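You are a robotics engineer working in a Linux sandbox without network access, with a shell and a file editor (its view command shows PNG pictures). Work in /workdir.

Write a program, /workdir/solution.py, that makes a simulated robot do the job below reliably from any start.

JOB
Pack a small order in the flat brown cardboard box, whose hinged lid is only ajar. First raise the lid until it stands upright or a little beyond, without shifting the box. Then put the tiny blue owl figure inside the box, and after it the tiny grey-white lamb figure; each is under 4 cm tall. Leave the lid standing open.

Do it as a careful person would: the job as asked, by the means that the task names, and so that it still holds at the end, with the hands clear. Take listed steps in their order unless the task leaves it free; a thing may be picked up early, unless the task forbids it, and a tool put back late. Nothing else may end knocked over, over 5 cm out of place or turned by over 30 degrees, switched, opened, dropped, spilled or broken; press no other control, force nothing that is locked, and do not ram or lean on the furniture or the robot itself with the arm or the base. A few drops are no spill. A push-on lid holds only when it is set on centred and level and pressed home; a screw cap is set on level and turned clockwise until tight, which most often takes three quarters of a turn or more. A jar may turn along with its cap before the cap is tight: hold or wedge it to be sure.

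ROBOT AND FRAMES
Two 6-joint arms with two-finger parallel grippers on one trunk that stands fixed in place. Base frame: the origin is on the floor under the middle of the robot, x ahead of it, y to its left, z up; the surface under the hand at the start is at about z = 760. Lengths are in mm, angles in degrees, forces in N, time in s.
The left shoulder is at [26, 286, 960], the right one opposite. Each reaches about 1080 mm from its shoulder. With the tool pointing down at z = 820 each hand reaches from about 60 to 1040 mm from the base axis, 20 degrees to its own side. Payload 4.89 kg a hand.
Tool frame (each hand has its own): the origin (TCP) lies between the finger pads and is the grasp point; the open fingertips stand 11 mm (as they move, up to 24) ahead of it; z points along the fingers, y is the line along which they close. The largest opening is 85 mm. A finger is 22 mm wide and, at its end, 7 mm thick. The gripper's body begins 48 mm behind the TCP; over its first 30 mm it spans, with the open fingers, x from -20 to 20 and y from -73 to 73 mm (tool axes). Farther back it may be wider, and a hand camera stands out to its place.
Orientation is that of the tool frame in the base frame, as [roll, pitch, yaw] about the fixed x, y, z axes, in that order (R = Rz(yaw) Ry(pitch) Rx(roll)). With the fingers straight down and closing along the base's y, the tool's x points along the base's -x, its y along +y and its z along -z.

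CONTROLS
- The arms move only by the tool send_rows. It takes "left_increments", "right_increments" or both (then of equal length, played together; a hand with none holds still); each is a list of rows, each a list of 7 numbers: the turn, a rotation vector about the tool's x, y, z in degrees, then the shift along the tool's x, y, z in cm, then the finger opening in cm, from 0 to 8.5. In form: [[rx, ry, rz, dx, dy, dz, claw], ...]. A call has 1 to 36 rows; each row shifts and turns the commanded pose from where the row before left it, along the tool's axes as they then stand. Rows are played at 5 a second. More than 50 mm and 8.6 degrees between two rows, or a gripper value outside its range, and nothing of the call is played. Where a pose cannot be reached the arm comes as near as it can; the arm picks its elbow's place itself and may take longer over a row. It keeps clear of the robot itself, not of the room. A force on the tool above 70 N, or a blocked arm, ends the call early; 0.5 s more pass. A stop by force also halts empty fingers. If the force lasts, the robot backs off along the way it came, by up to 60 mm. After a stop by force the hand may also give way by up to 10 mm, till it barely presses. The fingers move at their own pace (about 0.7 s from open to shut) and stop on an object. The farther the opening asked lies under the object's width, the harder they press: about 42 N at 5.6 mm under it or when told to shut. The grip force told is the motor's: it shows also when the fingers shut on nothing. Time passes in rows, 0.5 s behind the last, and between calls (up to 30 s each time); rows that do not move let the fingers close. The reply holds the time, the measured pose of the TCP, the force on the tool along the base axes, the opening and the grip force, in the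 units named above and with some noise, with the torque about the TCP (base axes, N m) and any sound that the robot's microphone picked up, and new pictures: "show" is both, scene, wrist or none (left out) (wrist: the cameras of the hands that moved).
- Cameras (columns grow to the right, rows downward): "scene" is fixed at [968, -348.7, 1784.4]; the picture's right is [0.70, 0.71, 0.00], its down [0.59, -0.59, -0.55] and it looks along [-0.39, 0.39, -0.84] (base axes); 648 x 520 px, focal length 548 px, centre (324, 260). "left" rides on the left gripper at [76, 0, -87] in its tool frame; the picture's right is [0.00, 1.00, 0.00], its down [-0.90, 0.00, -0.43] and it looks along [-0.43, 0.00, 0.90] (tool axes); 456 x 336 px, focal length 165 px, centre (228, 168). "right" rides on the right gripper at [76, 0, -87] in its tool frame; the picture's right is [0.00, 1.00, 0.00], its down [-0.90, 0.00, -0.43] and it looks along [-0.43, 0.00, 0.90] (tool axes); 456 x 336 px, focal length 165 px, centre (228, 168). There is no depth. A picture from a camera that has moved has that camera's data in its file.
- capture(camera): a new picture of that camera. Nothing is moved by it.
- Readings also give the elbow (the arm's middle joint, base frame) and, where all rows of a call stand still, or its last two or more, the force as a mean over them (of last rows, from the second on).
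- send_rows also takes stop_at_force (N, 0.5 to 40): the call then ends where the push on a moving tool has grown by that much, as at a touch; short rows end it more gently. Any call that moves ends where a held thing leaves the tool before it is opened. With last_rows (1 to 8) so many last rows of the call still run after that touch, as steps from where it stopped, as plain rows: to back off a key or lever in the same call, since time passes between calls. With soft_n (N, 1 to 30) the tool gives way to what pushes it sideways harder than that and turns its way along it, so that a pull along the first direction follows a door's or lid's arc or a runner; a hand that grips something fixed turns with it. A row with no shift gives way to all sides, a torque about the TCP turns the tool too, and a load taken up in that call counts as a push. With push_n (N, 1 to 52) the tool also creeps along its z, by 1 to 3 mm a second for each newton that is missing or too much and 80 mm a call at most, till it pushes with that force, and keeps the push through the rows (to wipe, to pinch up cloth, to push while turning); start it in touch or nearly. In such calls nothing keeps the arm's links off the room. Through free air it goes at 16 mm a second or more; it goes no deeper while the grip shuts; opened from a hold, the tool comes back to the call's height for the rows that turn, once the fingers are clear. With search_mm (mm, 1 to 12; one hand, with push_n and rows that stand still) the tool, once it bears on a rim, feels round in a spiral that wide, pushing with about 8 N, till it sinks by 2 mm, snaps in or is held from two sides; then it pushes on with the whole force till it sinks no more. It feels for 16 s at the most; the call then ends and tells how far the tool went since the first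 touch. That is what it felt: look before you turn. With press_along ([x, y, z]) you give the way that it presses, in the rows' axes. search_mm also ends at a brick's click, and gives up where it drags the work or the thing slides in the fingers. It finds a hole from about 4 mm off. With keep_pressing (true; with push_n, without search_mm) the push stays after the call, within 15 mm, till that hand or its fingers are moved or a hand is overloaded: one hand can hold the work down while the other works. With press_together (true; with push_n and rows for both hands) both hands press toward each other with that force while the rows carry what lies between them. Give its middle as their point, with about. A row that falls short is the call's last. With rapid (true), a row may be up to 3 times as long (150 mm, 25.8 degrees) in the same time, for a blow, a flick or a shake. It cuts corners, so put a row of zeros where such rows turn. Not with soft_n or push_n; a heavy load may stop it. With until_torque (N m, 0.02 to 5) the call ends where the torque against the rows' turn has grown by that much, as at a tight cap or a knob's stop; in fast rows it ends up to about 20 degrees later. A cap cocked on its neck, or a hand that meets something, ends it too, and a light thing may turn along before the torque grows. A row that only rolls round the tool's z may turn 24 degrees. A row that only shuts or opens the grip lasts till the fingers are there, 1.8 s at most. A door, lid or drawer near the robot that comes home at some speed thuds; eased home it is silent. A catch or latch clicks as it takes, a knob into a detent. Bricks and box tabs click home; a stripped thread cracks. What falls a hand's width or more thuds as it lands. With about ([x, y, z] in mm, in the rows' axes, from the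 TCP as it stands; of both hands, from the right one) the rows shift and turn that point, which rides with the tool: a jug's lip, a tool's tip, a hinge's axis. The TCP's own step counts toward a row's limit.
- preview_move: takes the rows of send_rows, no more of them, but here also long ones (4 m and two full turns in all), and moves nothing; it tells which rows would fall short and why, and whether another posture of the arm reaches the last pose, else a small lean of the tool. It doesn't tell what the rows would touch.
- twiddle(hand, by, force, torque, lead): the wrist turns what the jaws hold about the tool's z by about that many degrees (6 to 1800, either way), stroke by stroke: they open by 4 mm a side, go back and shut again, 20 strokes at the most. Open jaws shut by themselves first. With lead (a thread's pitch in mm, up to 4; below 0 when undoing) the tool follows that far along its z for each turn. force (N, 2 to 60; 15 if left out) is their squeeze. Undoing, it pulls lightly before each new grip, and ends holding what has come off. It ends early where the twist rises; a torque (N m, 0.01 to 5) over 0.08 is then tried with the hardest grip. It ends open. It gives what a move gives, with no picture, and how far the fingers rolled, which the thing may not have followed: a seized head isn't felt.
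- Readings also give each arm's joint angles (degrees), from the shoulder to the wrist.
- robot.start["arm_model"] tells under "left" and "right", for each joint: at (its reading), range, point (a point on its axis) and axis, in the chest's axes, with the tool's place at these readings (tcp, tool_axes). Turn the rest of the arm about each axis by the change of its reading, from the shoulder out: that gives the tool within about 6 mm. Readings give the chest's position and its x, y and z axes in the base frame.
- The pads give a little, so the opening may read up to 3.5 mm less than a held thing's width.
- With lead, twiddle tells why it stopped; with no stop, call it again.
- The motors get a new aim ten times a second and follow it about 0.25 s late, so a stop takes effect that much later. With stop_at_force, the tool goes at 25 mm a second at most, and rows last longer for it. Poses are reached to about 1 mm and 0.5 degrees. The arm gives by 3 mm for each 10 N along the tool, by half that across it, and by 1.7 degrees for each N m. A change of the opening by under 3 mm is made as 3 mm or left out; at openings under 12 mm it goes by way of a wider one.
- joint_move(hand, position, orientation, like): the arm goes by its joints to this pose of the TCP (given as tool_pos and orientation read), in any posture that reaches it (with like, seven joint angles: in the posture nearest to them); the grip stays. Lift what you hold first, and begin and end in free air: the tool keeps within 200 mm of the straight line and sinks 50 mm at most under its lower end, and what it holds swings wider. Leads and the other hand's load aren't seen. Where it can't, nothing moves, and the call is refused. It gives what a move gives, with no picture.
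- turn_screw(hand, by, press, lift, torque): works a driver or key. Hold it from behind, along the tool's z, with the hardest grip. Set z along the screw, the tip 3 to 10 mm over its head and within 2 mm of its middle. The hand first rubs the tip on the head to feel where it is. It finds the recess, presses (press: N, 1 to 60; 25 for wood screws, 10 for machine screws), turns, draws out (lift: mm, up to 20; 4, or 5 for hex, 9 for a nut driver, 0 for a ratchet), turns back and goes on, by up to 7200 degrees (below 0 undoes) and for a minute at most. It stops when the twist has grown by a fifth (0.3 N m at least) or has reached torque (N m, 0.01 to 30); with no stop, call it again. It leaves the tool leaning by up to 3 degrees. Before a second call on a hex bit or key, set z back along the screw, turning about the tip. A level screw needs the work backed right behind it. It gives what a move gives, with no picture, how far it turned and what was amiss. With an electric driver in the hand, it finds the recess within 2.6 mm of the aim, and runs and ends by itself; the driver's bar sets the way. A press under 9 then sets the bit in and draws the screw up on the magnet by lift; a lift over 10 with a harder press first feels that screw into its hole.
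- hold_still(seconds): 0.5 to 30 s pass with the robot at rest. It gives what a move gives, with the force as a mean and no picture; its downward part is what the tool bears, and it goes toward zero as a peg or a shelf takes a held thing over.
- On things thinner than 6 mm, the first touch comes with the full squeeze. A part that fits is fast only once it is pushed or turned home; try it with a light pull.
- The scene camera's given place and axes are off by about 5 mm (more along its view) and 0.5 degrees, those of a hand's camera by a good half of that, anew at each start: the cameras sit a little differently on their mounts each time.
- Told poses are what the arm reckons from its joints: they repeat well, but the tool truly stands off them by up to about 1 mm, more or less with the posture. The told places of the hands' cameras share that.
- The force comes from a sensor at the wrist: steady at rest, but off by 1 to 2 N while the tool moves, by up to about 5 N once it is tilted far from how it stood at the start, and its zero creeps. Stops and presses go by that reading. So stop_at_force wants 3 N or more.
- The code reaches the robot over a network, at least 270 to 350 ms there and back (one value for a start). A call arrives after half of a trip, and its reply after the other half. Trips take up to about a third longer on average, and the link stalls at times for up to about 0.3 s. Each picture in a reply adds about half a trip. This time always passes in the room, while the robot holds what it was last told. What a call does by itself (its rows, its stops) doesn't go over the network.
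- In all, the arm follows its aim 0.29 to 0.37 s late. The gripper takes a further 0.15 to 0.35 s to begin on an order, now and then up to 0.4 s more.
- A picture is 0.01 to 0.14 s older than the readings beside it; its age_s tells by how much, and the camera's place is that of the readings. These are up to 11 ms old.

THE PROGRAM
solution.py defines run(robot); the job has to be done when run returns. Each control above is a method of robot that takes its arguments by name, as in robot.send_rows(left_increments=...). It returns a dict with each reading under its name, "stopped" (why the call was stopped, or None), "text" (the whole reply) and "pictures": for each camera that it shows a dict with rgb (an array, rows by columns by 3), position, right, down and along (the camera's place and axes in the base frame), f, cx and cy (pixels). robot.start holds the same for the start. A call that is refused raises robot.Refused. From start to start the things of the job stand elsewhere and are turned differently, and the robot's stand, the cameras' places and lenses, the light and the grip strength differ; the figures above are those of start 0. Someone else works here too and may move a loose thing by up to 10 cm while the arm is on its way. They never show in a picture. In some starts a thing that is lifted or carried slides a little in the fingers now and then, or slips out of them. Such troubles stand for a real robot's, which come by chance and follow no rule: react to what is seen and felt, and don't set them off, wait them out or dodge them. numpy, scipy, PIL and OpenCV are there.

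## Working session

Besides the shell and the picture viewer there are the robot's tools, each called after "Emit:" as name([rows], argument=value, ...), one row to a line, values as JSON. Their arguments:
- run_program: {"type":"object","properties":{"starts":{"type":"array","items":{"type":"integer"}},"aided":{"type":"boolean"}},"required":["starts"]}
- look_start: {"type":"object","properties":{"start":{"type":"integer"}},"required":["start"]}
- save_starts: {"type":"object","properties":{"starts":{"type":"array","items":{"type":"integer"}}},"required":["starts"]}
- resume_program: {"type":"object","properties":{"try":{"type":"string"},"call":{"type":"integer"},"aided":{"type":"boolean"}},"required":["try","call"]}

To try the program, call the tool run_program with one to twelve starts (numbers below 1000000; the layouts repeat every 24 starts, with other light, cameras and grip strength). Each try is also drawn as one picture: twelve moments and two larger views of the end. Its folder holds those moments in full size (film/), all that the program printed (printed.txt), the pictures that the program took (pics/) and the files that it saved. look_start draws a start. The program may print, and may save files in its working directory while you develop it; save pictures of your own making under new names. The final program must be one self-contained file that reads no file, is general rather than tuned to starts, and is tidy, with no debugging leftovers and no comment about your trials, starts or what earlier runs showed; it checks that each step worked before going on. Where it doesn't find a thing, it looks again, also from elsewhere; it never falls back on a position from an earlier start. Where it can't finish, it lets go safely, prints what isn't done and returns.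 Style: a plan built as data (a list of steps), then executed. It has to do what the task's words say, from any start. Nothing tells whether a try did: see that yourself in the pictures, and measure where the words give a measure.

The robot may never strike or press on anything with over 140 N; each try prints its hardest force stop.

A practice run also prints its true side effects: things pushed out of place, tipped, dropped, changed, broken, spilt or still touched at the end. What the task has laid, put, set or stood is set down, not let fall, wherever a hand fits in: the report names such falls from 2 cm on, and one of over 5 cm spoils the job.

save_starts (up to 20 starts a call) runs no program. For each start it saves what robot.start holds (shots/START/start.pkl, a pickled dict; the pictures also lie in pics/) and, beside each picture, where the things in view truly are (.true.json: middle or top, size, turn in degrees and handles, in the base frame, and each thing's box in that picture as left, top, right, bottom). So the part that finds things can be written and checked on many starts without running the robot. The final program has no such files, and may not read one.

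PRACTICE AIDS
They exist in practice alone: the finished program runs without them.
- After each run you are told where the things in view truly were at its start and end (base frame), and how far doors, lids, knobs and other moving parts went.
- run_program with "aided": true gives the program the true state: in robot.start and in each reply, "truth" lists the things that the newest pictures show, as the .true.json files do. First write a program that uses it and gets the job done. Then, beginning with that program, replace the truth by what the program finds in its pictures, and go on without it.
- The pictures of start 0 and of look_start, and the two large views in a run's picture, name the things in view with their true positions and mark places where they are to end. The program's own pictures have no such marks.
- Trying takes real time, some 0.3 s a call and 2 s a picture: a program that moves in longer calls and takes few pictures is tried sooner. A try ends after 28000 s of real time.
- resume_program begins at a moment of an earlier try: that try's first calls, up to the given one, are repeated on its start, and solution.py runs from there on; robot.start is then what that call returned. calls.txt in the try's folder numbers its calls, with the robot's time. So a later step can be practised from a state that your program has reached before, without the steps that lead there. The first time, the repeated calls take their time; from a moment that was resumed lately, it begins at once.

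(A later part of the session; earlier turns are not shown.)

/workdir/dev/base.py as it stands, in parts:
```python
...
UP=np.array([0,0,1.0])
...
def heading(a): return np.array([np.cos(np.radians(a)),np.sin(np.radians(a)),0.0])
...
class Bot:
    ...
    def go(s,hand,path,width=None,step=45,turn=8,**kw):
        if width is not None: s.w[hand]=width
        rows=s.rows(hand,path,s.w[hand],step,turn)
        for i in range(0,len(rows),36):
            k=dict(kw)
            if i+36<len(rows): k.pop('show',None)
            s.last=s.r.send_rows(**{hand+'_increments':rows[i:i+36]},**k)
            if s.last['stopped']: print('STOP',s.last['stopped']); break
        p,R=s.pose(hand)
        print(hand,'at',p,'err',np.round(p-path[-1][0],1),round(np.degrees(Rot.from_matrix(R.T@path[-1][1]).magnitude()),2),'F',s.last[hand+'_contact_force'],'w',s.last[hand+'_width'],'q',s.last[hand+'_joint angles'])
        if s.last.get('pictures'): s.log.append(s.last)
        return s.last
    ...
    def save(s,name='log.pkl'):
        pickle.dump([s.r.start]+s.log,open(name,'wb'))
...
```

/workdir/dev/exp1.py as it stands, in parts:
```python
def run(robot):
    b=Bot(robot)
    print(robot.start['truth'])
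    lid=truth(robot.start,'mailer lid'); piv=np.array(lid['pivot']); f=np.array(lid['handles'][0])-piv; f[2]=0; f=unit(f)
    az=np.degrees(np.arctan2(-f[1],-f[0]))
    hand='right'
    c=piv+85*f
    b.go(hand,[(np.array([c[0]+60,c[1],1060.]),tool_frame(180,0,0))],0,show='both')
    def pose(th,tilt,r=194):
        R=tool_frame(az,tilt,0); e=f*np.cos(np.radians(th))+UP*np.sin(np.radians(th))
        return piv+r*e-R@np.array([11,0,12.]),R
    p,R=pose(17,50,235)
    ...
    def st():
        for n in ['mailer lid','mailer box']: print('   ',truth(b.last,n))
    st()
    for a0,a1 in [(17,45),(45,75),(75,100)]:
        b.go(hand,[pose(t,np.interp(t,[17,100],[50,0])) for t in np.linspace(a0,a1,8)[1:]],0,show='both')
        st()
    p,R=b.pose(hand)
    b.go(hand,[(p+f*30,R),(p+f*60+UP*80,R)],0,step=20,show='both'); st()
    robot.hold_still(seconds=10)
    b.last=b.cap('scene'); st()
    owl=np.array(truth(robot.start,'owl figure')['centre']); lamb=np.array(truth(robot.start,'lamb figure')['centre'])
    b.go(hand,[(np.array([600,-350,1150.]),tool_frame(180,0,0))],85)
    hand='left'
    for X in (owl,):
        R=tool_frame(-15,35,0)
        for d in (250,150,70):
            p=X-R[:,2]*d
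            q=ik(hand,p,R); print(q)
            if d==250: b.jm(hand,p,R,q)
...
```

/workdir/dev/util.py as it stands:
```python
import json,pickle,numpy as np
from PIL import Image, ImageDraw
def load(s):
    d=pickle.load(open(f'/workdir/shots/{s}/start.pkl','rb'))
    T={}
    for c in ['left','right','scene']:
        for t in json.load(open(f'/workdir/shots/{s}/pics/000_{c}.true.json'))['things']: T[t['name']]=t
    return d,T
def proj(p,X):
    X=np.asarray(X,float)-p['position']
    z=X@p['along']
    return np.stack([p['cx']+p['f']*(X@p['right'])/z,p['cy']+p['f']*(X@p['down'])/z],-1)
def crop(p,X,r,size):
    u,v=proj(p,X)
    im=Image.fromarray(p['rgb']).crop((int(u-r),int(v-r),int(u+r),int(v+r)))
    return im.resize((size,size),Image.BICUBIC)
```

View /workdir/dev/grip.png

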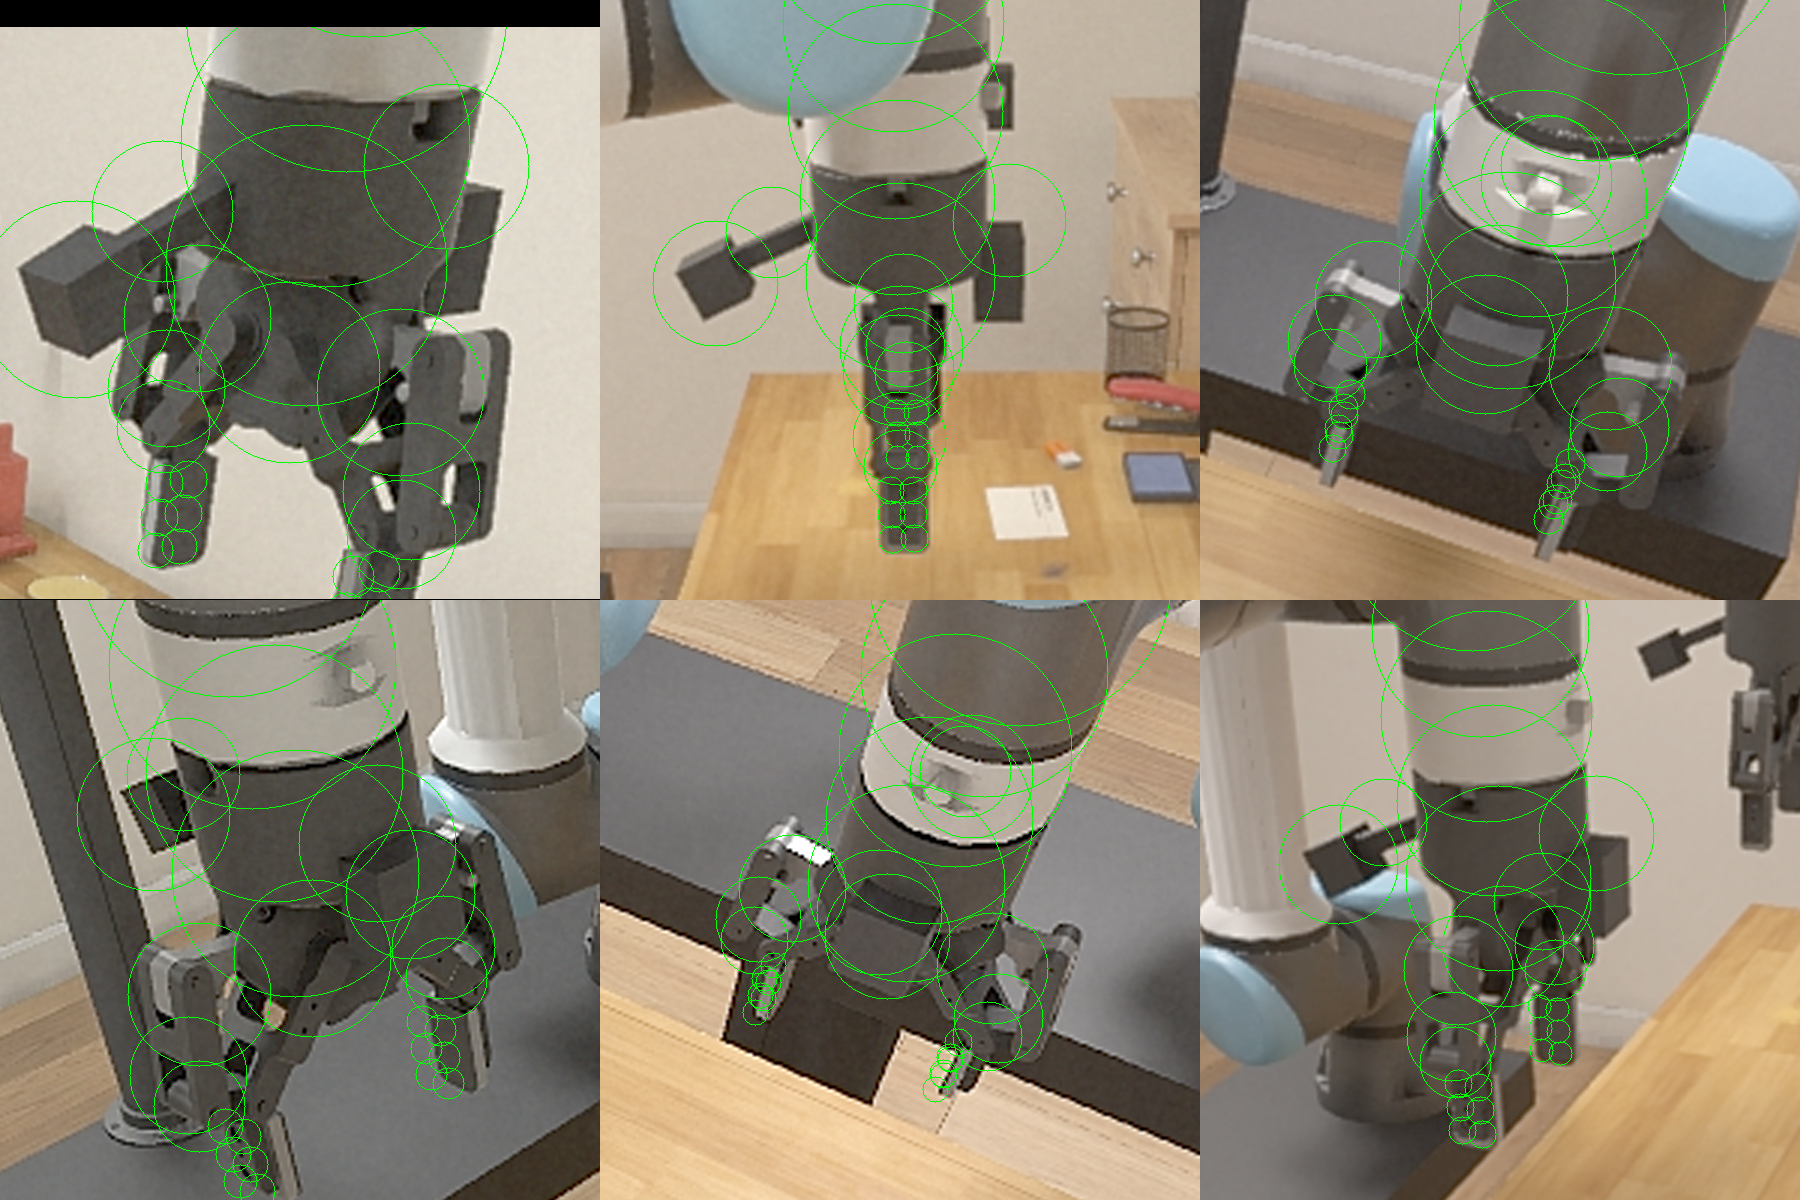

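```bash
cd /workdir; cat > dev/ov2.py <<'E'
import sys; sys.path.insert(0,'/workdir/dev')
from util import *
from base import *
import cv2
def pic(run,n,c):
    p=json.load(open(f'/workdir/runs/{run}/pics/{n:03d}_{c}.json'))
    p={k:(np.array(v) if isinstance(v,list) else v) for k,v in p.items()}
    p['rgb']=np.array(Image.open(f'/workdir/runs/{run}/pics/{n:03d}_{c}.png').convert('RGB')); return p
def lines(c,yaw,th):
    f=heading(yaw-90);a=np.cross(UP,f);o=np.array([*c,760.])
    B=lambda u,v,z:o+u*a+v*f+z*UP
    er=f*np.cos(np.radians(th))+UP*np.sin(np.radians(th));en=np.cross(er,a)
    L=lambda u,r,n:B(u,-85,61)+r*er+n*en
    P=[[B(-110,-85,z),B(110,-85,z),B(110,85,z),B(-110,85,z),B(-110,-85,z)] for z in (0,60)]
    P+=[[L(-110,0,1),L(-110,171,1),L(-30,171,1),L(-30,196,1),L(30,196,1),L(30,171,1),L(110,171,1),L(110,0,1)]]
    P+=[[L(-102,163,0),L(-102,163,-28),L(102,163,-28),L(102,163,0)]]
    P+=[[L(s*104,20,0),L(s*104,150,-20),L(s*104,155,0)] for s in(-1,1)]
    return P
if __name__=='__main__':
  W=Image.new('RGB',(456*4,336*4))
  for i,(n,th) in enumerate([(1,23.6),(2,23.6),(5,75.6),(7,101.6)]):
    p=pic('003_start7',n,'right');k=2
    im=cv2.resize((255*(p['rgb']/255)**0.8).astype(np.uint8),None,fx=k,fy=k,interpolation=cv2.INTER_CUBIC)
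    for l in lines((318,-65),95,th):
        cv2.polylines(im,[(proj(p,np.array(l))*k).astype(np.int32)],False,(0,255,0),1)
    W.paste(Image.fromarray(im),((i%2)*912,(i//2)*672))
  W.save('/workdir/dev/ov2.png')
E
python3 dev/ov2.py
```

```text
(no output)
```

View /workdir/dev/ov2.png

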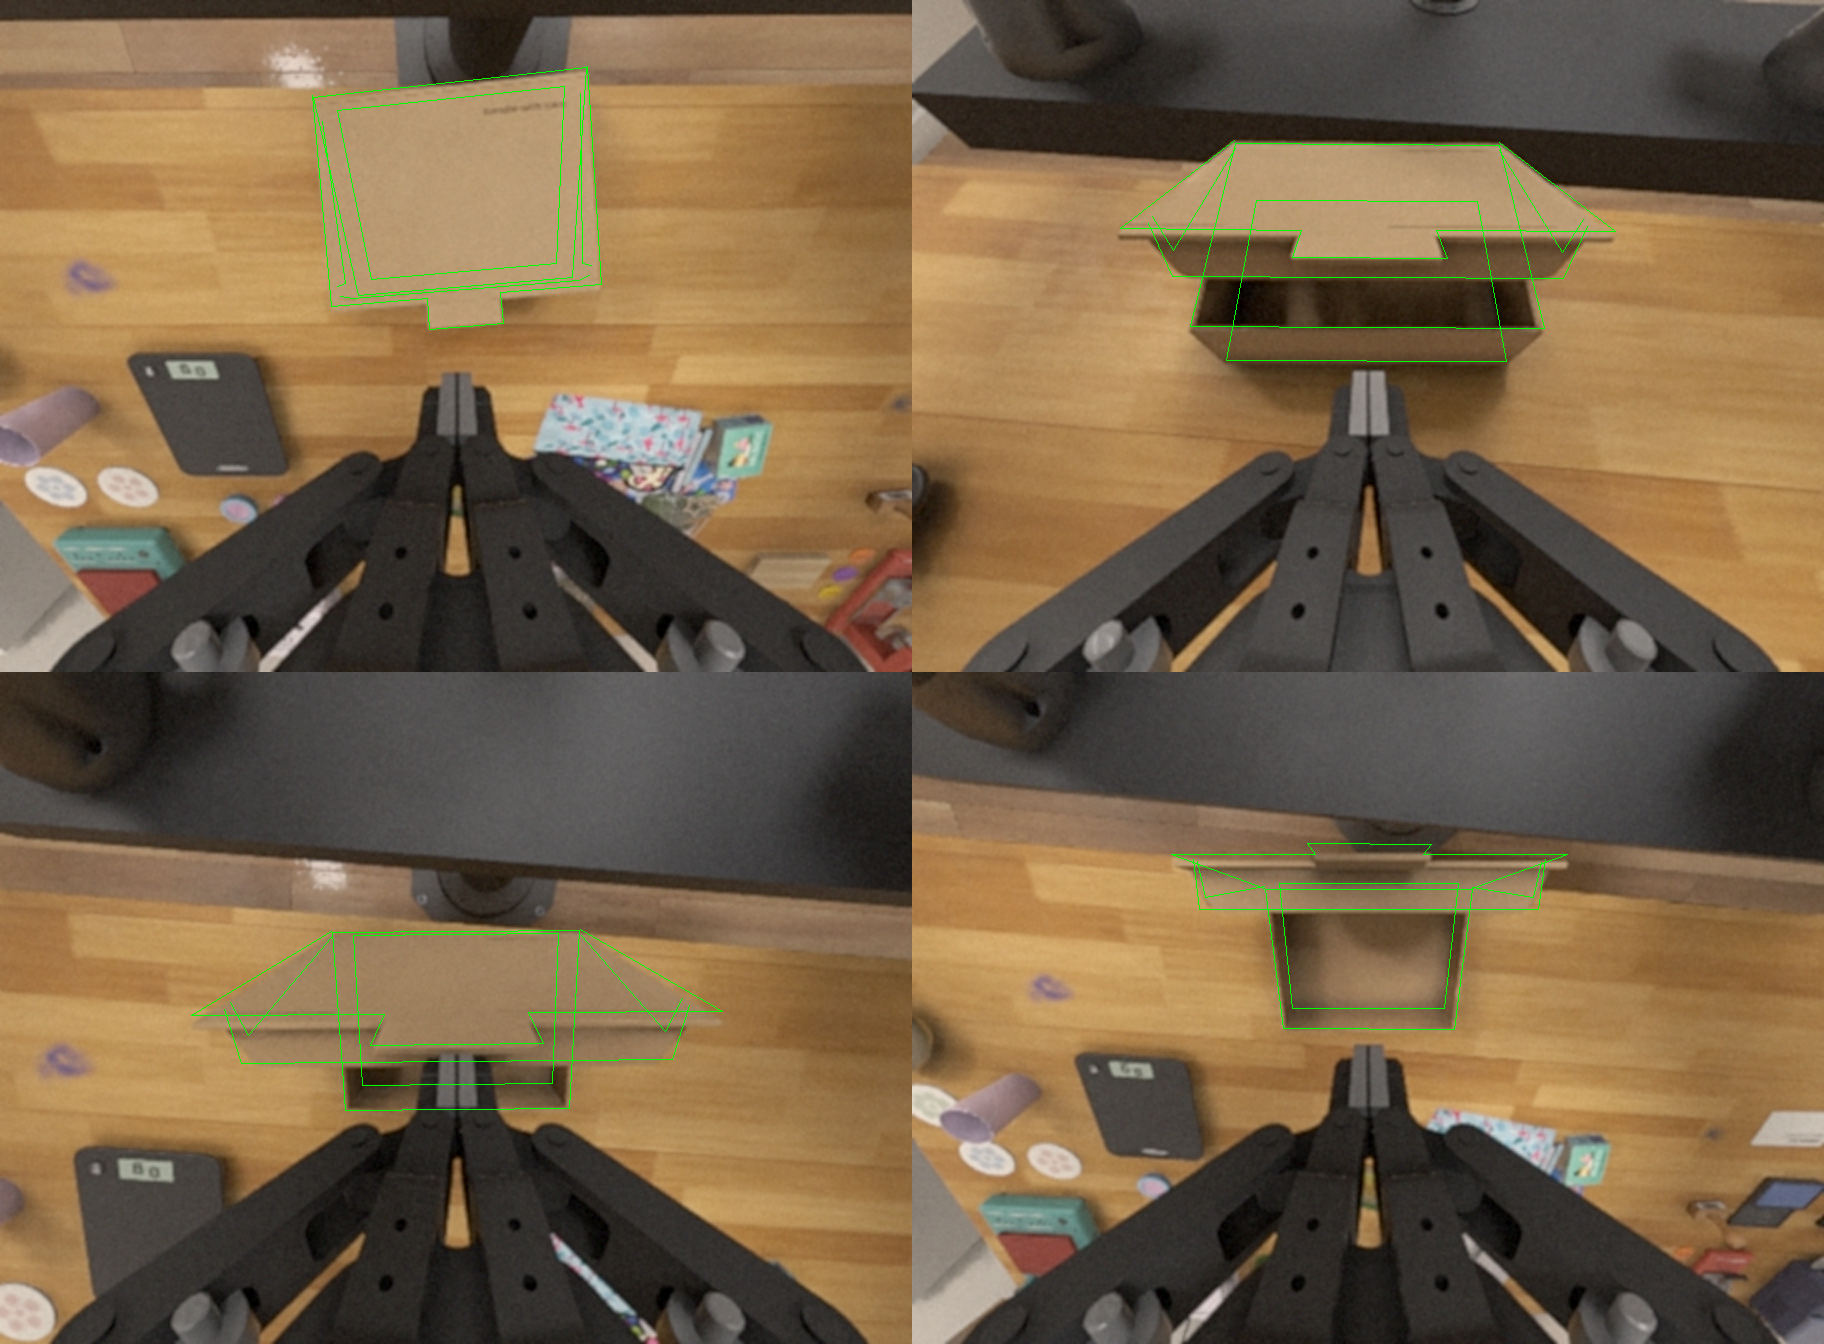

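```bash
cd /workdir; mkdir -p src; cat > src/a_head.py <<'E'
"""Pack a small order: raise the mailer box's lid, then set the owl and the lamb inside.

Lengths are in mm and angles in degrees, in the robot's base frame.
"""
from dataclasses import dataclass, replace
from itertools import product

import cv2
import numpy as np
from scipy import ndimage
from scipy.sparse.csgraph import dijkstra
from scipy.spatial.transform import Rotation

HANDS = ("left", "right")
TABLE = 760.0
UP = np.array([0.0, 0.0, 1.0])


class Trouble(Exception):
    """A step did not work out."""


E
cat > src/b_geom.py <<'E'
# ---------------------------------------------------------------- geometry

def norm(v):
    return np.linalg.norm(v, axis=-1)


def unit(v):
    return v / norm(v)[..., None]


def dot(a, b):
    return np.sum(a * b, axis=-1)


def sin(a):
    return np.sin(np.radians(a))


def cos(a):
    return np.cos(np.radians(a))


def heading(azimuth):
    return np.stack([cos(azimuth), sin(azimuth), np.zeros_like(azimuth, float)], -1)


def azimuth_of(v):
    return np.degrees(np.arctan2(v[..., 1], v[..., 0]))


def tool_frame(azimuth, tilt, roll=0.0):
    """Fingers leaning from straight down toward azimuth; at roll 0 the camera is on top."""
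    ahead = heading(azimuth)
    z = ahead * sin(tilt) - UP * cos(tilt)
    top = ahead * cos(tilt) + UP * sin(tilt)
    x = top * cos(roll) + np.cross(z, top) * sin(roll)
    return np.stack([x, np.cross(z, x), z], -1)


def turn_between(a, b):
    """The angle between orientations."""
    return np.degrees(np.arccos(np.clip((np.sum(a * b, axis=(-1, -2)) - 1) / 2, -1, 1)))


@dataclass(frozen=True)
class Block:
    """A solid cuboid that spans low..high along the given axes from origin."""
    origin: np.ndarray
    axes: np.ndarray
    low: tuple
    high: tuple

    def distance(self, points):
        local = (points - self.origin) @ self.axes
        out = np.maximum(self.low - local, local - self.high)
        return norm(np.maximum(out, 0)) + np.minimum(out.max(-1), 0)


STAND = (Block(np.zeros(3), np.eye(3), (-160, -570, 0), (160, 570, 800)),
         Block(np.zeros(3), np.eye(3), (-115, -30, 0), (-50, 30, 2000)))


@dataclass(frozen=True)
class Box:
    """The mailer box: its middle, the azimuth that its front faces, and the lid's angle."""
    x: float
    y: float
    facing: float
    lid: float

    HALF_WIDTH, HALF_DEPTH, HEIGHT, WALL = 110.0, 85.0, 60.0, 6.0
    LID_LENGTH, TAB_END, TAB_HALF_WIDTH = 171.0, 196.0, 30.0
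    FLAP_AT, FLAP_DEPTH, FLAP_HALF_WIDTH = 163.0, 28.0, 102.0
    FLOOR = TABLE + 2.0

    def frame(self):
        """The middle of the foot, with axes along the hinge, to the front and up."""
        axes = np.stack([heading(self.facing - 90), heading(self.facing), UP], -1)
        return np.array([self.x, self.y, TABLE]), axes

    def lid_frame(self):
        """The middle of the hinge, with axes along it, out to the tab and out of the lid's top."""
        origin, axes = self.frame()
        c, s = cos(self.lid), sin(self.lid)
        hinge = origin + axes @ [0, -self.HALF_DEPTH, self.HEIGHT + 1]
        return hinge, axes @ [[1, 0, 0], [0, c, -s], [0, s, c]]

    def walls(self):
        w, d, h, t = self.HALF_WIDTH, self.HALF_DEPTH, self.HEIGHT, self.WALL
        spans = [((-w, -d, 0), (w, t - d, h)), ((-w, d - t, 0), (w, d, h)),
                 ((-w, -d, 0), (t - w, d, h)), ((w - t, -d, 0), (w, d, h))]
        return [Block(*self.frame(), *span) for span in spans]

    def cover(self):
        """The lid with its flaps, and the tab."""
        w, t = self.HALF_WIDTH, self.TAB_HALF_WIDTH
        return [Block(*self.lid_frame(), (-w, 0, -self.FLAP_DEPTH), (w, self.FLAP_AT + 2, 2)),
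                Block(*self.lid_frame(), (-w, 0, -2), (w, self.LID_LENGTH, 2)),
                Block(*self.lid_frame(), (-t, 0, -2), (t, self.TAB_END, 2))]

    def blocks(self):
        return self.walls() + self.cover()

    def holds(self, point):
        origin, axes = self.frame()
        along, ahead, up = (point - origin) @ axes
        return abs(along) < self.HALF_WIDTH and abs(ahead) < self.HALF_DEPTH and up < self.HEIGHT

    def shift_from(self, other):
        """About how far the box's corners lie from where they do in another estimate."""
        turn = abs((self.facing - other.facing + 180) % 360 - 180)
        return np.hypot(self.x - other.x, self.y - other.y) + np.radians(turn) * self.HALF_WIDTH


# ---------------------------------------------------------------- arms

FINGER_TIP = 24.0
FINGER_HALF_WIDTH = 11.0
FINGER_THICKNESS = 7.0
HAND_CAMERA = np.array([76.0, 0.0, -87.0])


def hand_balls(opening):
    """Balls (x, y, z, radius) in the tool frame that enclose the hand; the pads come first."""
    side, back = opening / 2, 13 * (opening / 85) ** 3
    pads = [(x, s * (side + 3.5), z - back, 6) for s in (-1, 1) for x in (-5, 5) for z in (18, 6, -6)]
    links = [ball for s in (-1, 1) for ball in ((0, s * (side + 15), -22 - back, 17),
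                                                (0, s * (side / 2 + 36), -48, 20), (0, s * 46, -74, 24))]
    body = [(0, 0, -68, 28), (0, 0, -100, 42), (-42, 0, -90, 27), (80, 0, -96, 22), (55, 0, -110, 16),
            (0, 0, -135, 42), (0, 0, -170, 46)]
    return np.array(pads + links + body, float)


class Arm:
    """Closed-form kinematics of one arm in its elbow-up posture. Joint vectors may be stacked."""
    LOW = np.array([-150, -85, 24, -55, 25, -170])
    HIGH = np.array([150, 100, 156, 260, 155, 170])
    UPPER_OFFSET = 138.0
    # The links' balls: base and upper arm, forearm, wrist.
    RADII = np.array([70, 62] + [58] * 8 + [58] + [44] * 7 + [48] * 6, float)
    UPPER, FORE, WRIST = slice(0, 10), slice(10, 18), slice(18, 24)

    def __init__(self, hand, start):
        model = start["arm_model"][hand]
        chest = np.array(start["chest position"])
        points, axes = np.array(model["point"]) + chest, np.array(model["axis"])
        self.hand = hand
        self.side = 1 if hand == "left" else -1
        self.base = points[0]
        self.upper = norm(np.cross(points[3] - points[0], axes[1]))
        self.fore = norm(np.cross(points[4] - points[3], axes[1]))
        self.offset = abs((points[5] - points[0]) @ axes[1])
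        self.wrist = abs((points[6] - points[5]) @ axes[5])
        self.tool = abs((model["tcp"] + chest - points[5]) @ axes[6])

    def solve(self, p, R):
        """The joints that put the tool at p, R; NaN where that is beyond their comfortable range."""
        s, z = self.side, R[..., 2]
        centre = p - self.tool * z - self.base
        with np.errstate(invalid="ignore", divide="ignore"):
            swing = azimuth_of(centre) + s * np.degrees(np.arcsin(self.offset / norm(centre[..., :2])))
            ahead = heading(swing)
            inward = s * np.cross(ahead, UP)
            wrist = s * unit(np.cross(inward, z))
            end = centre - self.wrist * wrist
            u, v = dot(end, ahead), end[..., 2]
            bend = np.arccos((u * u + v * v - self.upper ** 2 - self.fore ** 2) / (2 * self.upper * self.fore))
            lean = np.arctan2(u, v) - np.arctan2(self.fore * np.sin(bend), self.upper + self.fore * np.cos(bend))
            pitch = lean + bend + np.pi / 2 - np.arctan2(dot(wrist, ahead), wrist[..., 2])
            roll = np.arctan2(-s * dot(R[..., 1], wrist), -dot(R[..., 0], wrist))
            q = np.degrees(np.stack([-s * np.radians(swing), lean, bend, (pitch + 1.3) % (2 * np.pi) - 1.3,
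                                     np.arccos(dot(z, inward)), roll], -1))
        q[~np.all((q >= self.LOW) & (q <= self.HIGH), -1)] = np.nan
        return q

    def chain(self, q):
        """The tool's pose at q, and the centres of the links' balls."""
        q = np.asarray(q, float)[..., None]
        swing, lean, bend, pitch, yaw, roll = (q[..., i, :] for i in range(6))
        s = self.side
        ahead = heading(-s * swing[..., 0])
        inward = s * np.cross(ahead, UP)

        def leaning(angle):
            return ahead * sin(angle) + UP * cos(angle)

        base = self.base + 0 * ahead
        elbow = base + self.upper * leaning(lean)
        end = elbow + self.fore * leaning(lean + bend)
        wrist = leaning(lean + bend - pitch + 90)
        knuckle = end + self.offset * inward
        centre = knuckle + self.wrist * wrist
        z = inward * cos(yaw) + s * np.cross(wrist, inward) * sin(yaw)
        x = s * np.cross(z, wrist) * sin(roll) - wrist * cos(roll)
        balls = [base - 90 * UP, base]
        balls += [base + (elbow - base) * t + self.UPPER_OFFSET * inward for t in np.linspace(0, 1, 8)]
        balls += [elbow + (end - elbow) * t for t in np.linspace(0, 1, 8)]
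        balls += [(end + knuckle) / 2, knuckle - 20 * wrist, knuckle + 40 * wrist,
                  centre - 20 * z, centre + 10 * z, centre + 40 * z]
        return centre + self.tool * z, np.stack([x, np.cross(z, x), z], -1), np.stack(balls, -2)

    def pose(self, q):
        return self.chain(q)[:2]

    def balls(self, q, opening):
        """Centres and radii of the balls of the links and then of the hand."""
        p, R, links = self.chain(q)
        hand = hand_balls(opening)
        centres = p[..., None, :] + np.einsum("...ij,kj->...ki", R, hand[:, :3])
        return np.concatenate([links, centres], -2), np.concatenate([self.RADII, hand[:, 3]])


def gaps(a, a_radii, b, b_radii):
    """The smallest gap between two sets of balls."""
    return (norm(a[..., :, None, :] - b[..., None, :, :]) - a_radii[:, None] - b_radii).min((-1, -2))


@dataclass(frozen=True)
class Space:
    """What one arm has to stay clear of."""
    arm: Arm
    opening: float
    other: tuple
    blocks: tuple
    margin: float = 20.0
    headroom: float = 70.0

    LINK_HEADROOM, LINK_MARGIN, ROBOT_MARGIN = 70.0, 22.0, 30.0

    def slack(self, q):
        """The room left beyond the margins at q; below zero the pose won't do."""
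        centres, radii = self.arm.balls(q, self.opening)
        is_link = np.arange(len(radii)) < len(Arm.RADII)
        moving = slice(3, None)
        room = centres[..., 2] - TABLE - np.where(is_link, self.LINK_HEADROOM, self.headroom)
        for block in self.blocks:
            room = np.minimum(room, block.distance(centres) - np.where(is_link, self.LINK_MARGIN, self.margin))
        for block in STAND:
            room = np.minimum(room, block.distance(centres) - self.ROBOT_MARGIN)
        wrist_on, hand = slice(Arm.WRIST.start, None), slice(Arm.WRIST.stop, None)
        own = np.minimum(
            gaps(centres[..., wrist_on, :], radii[wrist_on], centres[..., Arm.UPPER, :], radii[Arm.UPPER]),
            gaps(centres[..., hand, :], radii[hand], centres[..., Arm.FORE, :], radii[Arm.FORE]))
        robot = np.minimum(own, gaps(centres, radii, *self.other) - self.ROBOT_MARGIN) - self.ROBOT_MARGIN
        return np.nan_to_num(np.minimum((room - radii)[..., moving].min(-1), robot), nan=-np.inf)

    def between(self, a, b, step=20.0):
        """Joint vectors from a to b, close enough that no part of the arm travels much over step."""
        probe = self.arm.balls(np.linspace(a, b, 5), self.opening)[0]
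        travel = norm(np.diff(probe, axis=0)).sum(0).max()
        return np.linspace(a, b, int(travel / step) + 2)

    def route(self, start, goal, height_cost=0.0):
        """Joint vectors between which the arm moves freely from start to goal, or None."""
        least = min(0.0, self.slack(start), self.slack(goal)) - 1.0
        if not height_cost and self.slack(self.between(start, goal)).min() >= least:
            return [start, goal]
        random = np.random.default_rng(0)
        for count, spread in ((300, 110.0), (900, 220.0)):
            share = random.uniform(-0.2, 1.2, (count, 1)).clip(0, 1)
            q = start + share * (goal - start)
            p, R = self.arm.pose(q + random.normal(0, spread / 20, q.shape))
            shift = random.normal(0, spread, p.shape) * random.uniform(0, 1.5, (count, 1))
            shift[::2, 2] = abs(shift[::2, 2]) * 0.15
            q = self.arm.solve(p + shift, R)
            nodes = np.vstack([start, goal, q[self.slack(q) >= 0]])
            p = self.arm.pose(nodes)[0]
            height = (p[:, 2, None] + p[:, 2]) / 2 - TABLE
            cost = (norm(p[:, None] - p) * (1 + height_cost * height)
                    + 2 * norm(nodes[:, None] - nodes) + 60)
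            free = set()
            for _ in range(1500):
                total, before = dijkstra(cost, indices=1, return_predecessors=True)
                if np.isinf(total[0]):
                    break
                chain = [0]
                while chain[-1] != 1:
                    chain.append(before[chain[-1]])
                for a, b in zip(chain, chain[1:]):
                    if (a, b) not in free and self.slack(self.between(nodes[a], nodes[b])).min() < least:
                        cost[a, b] = cost[b, a] = np.inf
                        break
                    free.add((a, b))
                else:
                    return list(nodes[chain])
        return None


E
cat > dev/feas.py <<'E'
import sys,time; sys.path.insert(0,'/workdir/dev')
from util import load
exec(open('/workdir/src/a_head.py').read()+open('/workdir/src/b_geom.py').read())
def true_box(T):
    l=T['mailer lid'];piv=np.array(l['pivot']);f=np.array(l['handles'][0])-piv
    if 'mailer box' in T:
        b=T['mailer box'];c=b.get('centre') or b['top']; return Box(c[0],c[1],b['yaw']-90,l['now'])
    az=azimuth_of(f); c=piv+85*heading(az); return Box(c[0],c[1],az,l['now'])
FINGERS=np.array(list(product((-11,11),(-7,7),np.arange(-10,25,2))),float)
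def under_tab(box,R,gap=0.0):
    hinge,axes=box.lid_frame()
    pts=(FINGERS-[0,0,FINGER_TIP])@R.T@axes+[0,183,0]
    top=pts[pts[:,1]<=Box.TAB_END,2].max()
    return hinge+axes@[0,183,-2-top-gap]-R[:,2]*FINGER_TIP
if __name__=='__main__':
  for s in range(24):
    d,T=load(s); arms={h:Arm(h,d) for h in HANDS}; box=true_box(T)
    q0={h:np.delete(d[h+'_joint angles'],2) for h in HANDS}
    if s==0:
        for h in HANDS: print(vars(arms[h]), arms[h].pose(q0[h]), arms[h].solve(*arms[h].pose(q0[h])),q0[h])
    park={h:arms[h].solve(np.array([380,560*arms[h].side,1150.]),tool_frame(180,0)) for h in HANDS}
    oth={'left':'right','right':'left'}
    out=[]
    for h in HANDS:
        sp=Space(arms[h],0,arms[oth[h]].balls(park[oth[h]],85),tuple(box.walls()),margin=5,headroom=60)
        for roll in (0,180):
          ok=[]
          for psi in (0,20,-20,40,-40,60,-60,75,-75):
            th=np.linspace(box.lid,101,12);tl=np.linspace(50,5,12)
            Rs=np.array([tool_frame(box.facing+180+psi,t,roll) for t in tl]);ps=np.array([under_tab(replace(box,lid=a),R) for a,R in zip(th,Rs)])
            q=arms[h].solve(ps,Rs)
            if sp.slack(q).min()>=0 and np.abs(np.diff(q,axis=0)).max()<40: ok.append(psi)
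          out.append(f'{h[0]}{roll}:{ok[:2]}')
    print(s,round(box.x),round(box.y),round((box.facing+180)%360-180),*out)
    ob=replace(box,lid=101)
    for n in('owl figure','lamb figure'):
        X=np.array(T[n]['centre']);o=[]
        for h in HANDS:
            sp=Space(arms[h],45,arms[oth[h]].balls(park[oth[h]],85),tuple(ob.blocks()),margin=5,headroom=0)
            for tilt in (10,20,30,40):
                az=np.arange(-90,91,10.); Rs=np.array([tool_frame(a,tilt) for a in az]); q=arms[h].solve(X+UP*4-10*Rs[:,:,2],Rs)
                g=az[sp.slack(q)>=0]
                if len(g): o.append(f'{h[0]}{tilt}:[{g.min():.0f},{g.max():.0f}]')
        print('     ',n[:4],X[:2],*o)
E
python3 dev/feas.py
```

```text
{'hand': 'left', 'side': 1, 'base': array([ 59.9, 420.1, 960.1]), 'upper': np.float64(425.02299391921315), 'fore': np.float64(392.005693990075), 'offset': np.float64(133.96560000000002), 'wrist': np.float64(100.0166), 'tool': np.float64(242.05328)} (array([ 435.02495112,  186.66867088, 1239.93522107]), array([[-9.99993816e-01,  3.49028655e-03,  4.31094383e-04],
       [ 3.49101097e-03,  9.99992476e-01,  1.69125064e-03],
       [-4.25188190e-04,  1.69274514e-03, -9.99998477e-01]])) [14.3 -7.8 82.9 75.1 90.1 14.1] [14.3 -7.8 82.9 75.1 90.1 14.1]
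{'hand': 'right', 'side': -1, 'base': array([  59.9, -419.9,  960.1]), 'upper': np.float64(424.99809189287663), 'fore': np.float64(391.9971639786301), 'offset': np.float64(133.99377999999996), 'wrist': np.float64(100.04682000000004), 'tool': np.float64(242.04740000000012)} (array([ 521.0644052 , -206.00300452, 1162.70808772]), array([[-9.99998519e-01, -2.50446210e-07, -1.72088685e-03],
       [ 2.50446210e-07,  9.99999958e-01, -2.91066224e-04],
       [ 1.72088685e-03, -2.91066224e-04, -9.99998477e-01]])) [ 9.6 -0.1 87.2 87.  90.   9.6] [ 9.6 -0.1 87.2 87.  90.   9.6]
0 390 -19 165 l0:[0, 20] l180:[0, 20] r0:[0, 20] r180:[0, 20]
      owl  [919.  82.] l10:[-80,40] l20:[-90,50] l30:[-90,50] l40:[-90,50] r30:[0,60] r40:[10,70]
      lamb [977.   7.] l30:[-50,0] l40:[-70,10] r30:[30,40] r40:[0,60]
1 339 -69 -153 l0:[-40] l180:[-40, -60] r0:[-40] r180:[-40, -60]
      owl  [869.  32.] l10:[-90,70] l20:[-90,60] l30:[-90,60] l40:[-90,60] r10:[-30,90] r20:[-40,90] r30:[-40,90] r40:[-40,90]
      lamb [902. -90.] l20:[-50,-40] l30:[-70,0] l40:[-80,10] r10:[-60,90] r20:[-60,90] r30:[-60,90] r40:[-60,90]
2 426 -71 -100 l0:[0, 75] l180:[0] r0:[0, 20] r180:[0, 20]
      owl  [869. 132.] l10:[-90,90] l20:[-90,90] l30:[-90,80] l40:[-90,80] r20:[10,60] r30:[-10,80] r40:[-20,90]
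      lamb [1035.  130.] l30:[-30,-20] l40:[-50,10]
3 447 -85 -119 l0:[20, -75] l180:[20, -75] r0:[20, 40] r180:[20, 40]
      owl  [869. 132.] l10:[-90,90] l20:[-90,90] l30:[-90,80] l40:[-90,80] r20:[10,60] r30:[10,80] r40:[40,90]
      lamb [1019.  147.] l30:[-50,20] l40:[-60,30]
4 368 64 -87 l0:[0, 20] l180:[0, 20] r0:[0, 20] r180:[0, 20]
      owl  [869.  32.] l10:[-90,30] l20:[-90,40] l30:[-90,40] l40:[-90,40] r10:[-30,90] r20:[-40,90] r30:[-40,90] r40:[-40,90]
      lamb [679. -68.] l10:[-90,90] l20:[-90,90] l30:[-90,90] l40:[-90,80] r10:[-90,90] r20:[-90,90] r30:[-90,90] r40:[-90,90]
5 362 -97 -155 l0:[-40] l180:[-40, -60] r0:[-40, 75] r180:[-40, -60]
      owl  [869.  82.] l10:[-90,90] l20:[-90,80] l30:[-90,70] l40:[-90,70] r20:[-20,80] r30:[0,90] r40:[40,90]
      lamb [985. -11.] l30:[-30,-30] l40:[-60,0] r30:[30,50] r40:[-10,60]
6 419 -108 -35 l0:[40, 60] l180:[40, 60] r0:[0, 20] r180:[0, 20]
      owl  [869.  32.] l10:[-90,70] l20:[-90,60] l30:[-90,60] l40:[-90,60] r10:[-10,80] r20:[-30,90] r30:[-30,90] r40:[-30,90]
      lamb [ 856. -106.] l20:[-80,20] l30:[-90,30] l40:[-90,30] r10:[-90,90] r20:[-90,90] r30:[-80,90] r40:[-70,90]
7 318 -65 5 l0:[0, 20] l180:[0, 20] r0:[0, 20] r180:[0, -20]
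      owl  [869.  32.] l10:[-90,70] l20:[-90,60] l30:[-90,60] l40:[-90,60] r20:[10,60] r30:[0,80] r40:[10,80]
      lamb [1010.  -89.] r40:[40,60]
8 456 90 40 l0:[0, 20] l180:[0, 20] r0:[-60, -75] r180:[-60, 75]
      owl  [919.  82.] l10:[-80,40] l20:[-90,50] l30:[-90,50] l40:[-90,50] r30:[0,70] r40:[-10,80]
      lamb [998.   0.] l40:[-50,-30] r40:[0,50]
9 387 -164 18 l0:[40, 60] l180:[0, 20] r0:[0, 20] r180:[40, -40]
      owl  [919. -18.] l20:[-70,10] l30:[-80,30] l40:[-90,30]
      lamb [ 925. -176.] r20:[20,40] r30:[-10,70] r40:[20,70]
10 369 105 -117 l0:[20, 40] l180:[20, -20] r0:[0, 20] r180:[0, 20]
      owl  [869.  82.] l10:[-90,90] l20:[-90,80] l30:[-90,70] l40:[-90,60] r20:[-20,80] r30:[-30,90] r40:[-30,90]
      lamb [908. -49.] l20:[-40,-10] l30:[-60,0] l40:[-60,-10] r10:[-30,80] r20:[-50,90] r30:[-50,90] r40:[-50,90]
11 434 -131 -106 l0:[] l180:[] r0:[0, 20] r180:[0, 20]
      owl  [869. -18.] l10:[-90,40] l20:[-90,50] l30:[-90,50] l40:[-90,50] r10:[-60,90] r20:[-60,90] r30:[-60,90] r40:[-60,90]
      lamb [996. -30.] l40:[-40,-30] r30:[30,40] r40:[-10,60]
12 392 -5 -49 l0:[0, 20] l180:[-20, 40] r0:[0, 20] r180:[0, 20]
      owl  [869.  32.] l10:[-90,70] l20:[-90,60] l30:[-90,50] l40:[-90,50] r10:[-30,90] r20:[-40,90] r30:[-40,90] r40:[-40,90]
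      lamb [866. -52.] l10:[-70,-10] l20:[-90,20] l30:[-90,20] l40:[-90,20] r10:[-90,90] r20:[-70,90] r30:[-70,90] r40:[-60,90]
13 428 72 69 l0:[0, 20] l180:[0, 20] r0:[-60, -75] r180:[40, 60]
      owl  [869.  32.] l10:[-90,70] l20:[-90,60] l30:[-90,60] l40:[-90,60] r10:[-30,90] r20:[-40,90] r30:[-40,90] r40:[-40,90]
      lamb [ 766. -147.] l10:[-90,50] l20:[-90,40] l30:[-90,40] l40:[-90,40] r10:[-90,90] r20:[-90,90] r30:[-90,90] r40:[-90,90]
14 505 -137 -104 l0:[] l180:[-20] r0:[0, 20] r180:[0, 20]
      owl  [869.  82.] l10:[-90,90] l20:[-90,80] l30:[-90,70] l40:[-90,40] r20:[10,80] r30:[70,90] r40:[70,90]
      lamb [938. -86.] l30:[-50,-10] l40:[-70,-10] r10:[-10,60] r20:[-40,80] r30:[-50,90] r40:[-50,90]
15 422 10 -154 l0:[0, -20] l180:[0, -20] r0:[-20, 40] r180:[0, 20]
      owl  [869.  32.] l10:[-90,70] l20:[-90,60] l30:[-90,60] l40:[-90,60] r10:[-30,90] r20:[-40,90] r30:[-40,90] r40:[-40,90]
      lamb [903. -30.] l20:[-80,20] l30:[-90,30] l40:[-90,20] r10:[-30,80] r20:[-40,90] r30:[-50,90] r40:[-50,90]
16 326 23 -47 l0:[0, 20] l180:[-20, 40] r0:[0, 20] r180:[0, 20]
      owl  [869.  82.] l10:[-90,90] l20:[-90,70] l30:[-90,60] l40:[-90,50] r20:[-20,80] r30:[-30,90] r40:[-30,90]
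      lamb [990. -30.] r30:[0,50] r40:[-10,60]
17 417 -75 -70 l0:[60, 75] l180:[-40, 60] r0:[0, 20] r180:[0, 20]
      owl  [869.  32.] l10:[-90,70] l20:[-90,60] l30:[-90,60] l40:[-90,60] r10:[-30,90] r20:[-40,90] r30:[-40,90] r40:[-40,90]
      lamb [886. -83.] l20:[-70,10] l30:[-80,20] l40:[-90,20] r10:[-80,90] r20:[-70,90] r30:[-70,90] r40:[-60,90]
18 315 -43 104 l0:[-20, -40] l180:[-20, -40] r0:[-20, -40] r180:[-20, 60]
      owl  [869.  82.] l10:[-90,90] l20:[-90,80] l30:[-90,70] l40:[-90,70] r30:[40,50] r40:[40,60]
      lamb [939. -37.] l30:[-70,10] l40:[-80,20] r30:[30,70] r40:[30,90]
19 348 -28 33 l0:[0, 20] l180:[0, 20] r0:[0, 20] r180:[-20, 40]
      owl  [869. -18.] l10:[-90,40] l20:[-90,50] l30:[-90,50] l40:[-90,50] r10:[-40,90] r20:[-40,90] r30:[-40,90] r40:[-30,90]
      lamb [ 991. -107.] r30:[30,60] r40:[30,70]
20 561 -140 167 l0:[0, 20] l180:[0, 20] r0:[0, -20] r180:[0, 20]
      owl  [919.  32.] l10:[-50,0] l20:[-80,30] l30:[-90,30] l40:[-90,10]
      lamb [935. -94.] l30:[-50,-40] l40:[-70,-40] r10:[30,70] r20:[40,80] r30:[50,90] r40:[50,90]
21 331 -149 -101 l0:[] l180:[] r0:[20, 40] r180:[20, 40]
      owl  [869.  32.] l10:[-90,70] l20:[-90,60] l30:[-90,60] l40:[-90,60] r10:[-30,90] r20:[-40,90] r30:[-40,90] r40:[-40,90]
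      lamb [908. -36.] l20:[-70,10] l30:[-80,30] l40:[-90,30] r10:[-30,70] r20:[-40,90] r30:[-50,90] r40:[-50,90]
22 560 -211 92 l0:[] l180:[] r0:[-20, 40] r180:[0, 20]
      owl  [869.  32.] l10:[-90,70] l20:[-90,60] l30:[-90,60] l40:[-90,60] r10:[-30,90] r20:[-40,90] r30:[-40,40] r40:[-40,10]
      lamb [917. -85.] l30:[-70,0] l40:[-80,10] r10:[-40,40] r20:[-50,-20] r30:[-50,-20] r40:[-50,90]
23 442 -108 46 l0:[0, 20] l180:[0, 20] r0:[0, 20] r180:[20, 40]
      owl  [869.  82.] l10:[-90,90] l20:[-90,80] l30:[-90,70] l40:[-90,70] r20:[10,50] r30:[-20,70] r40:[-10,70]
      lamb [960. -34.] l30:[-50,-30] l40:[-70,10] r40:[30,30]
```

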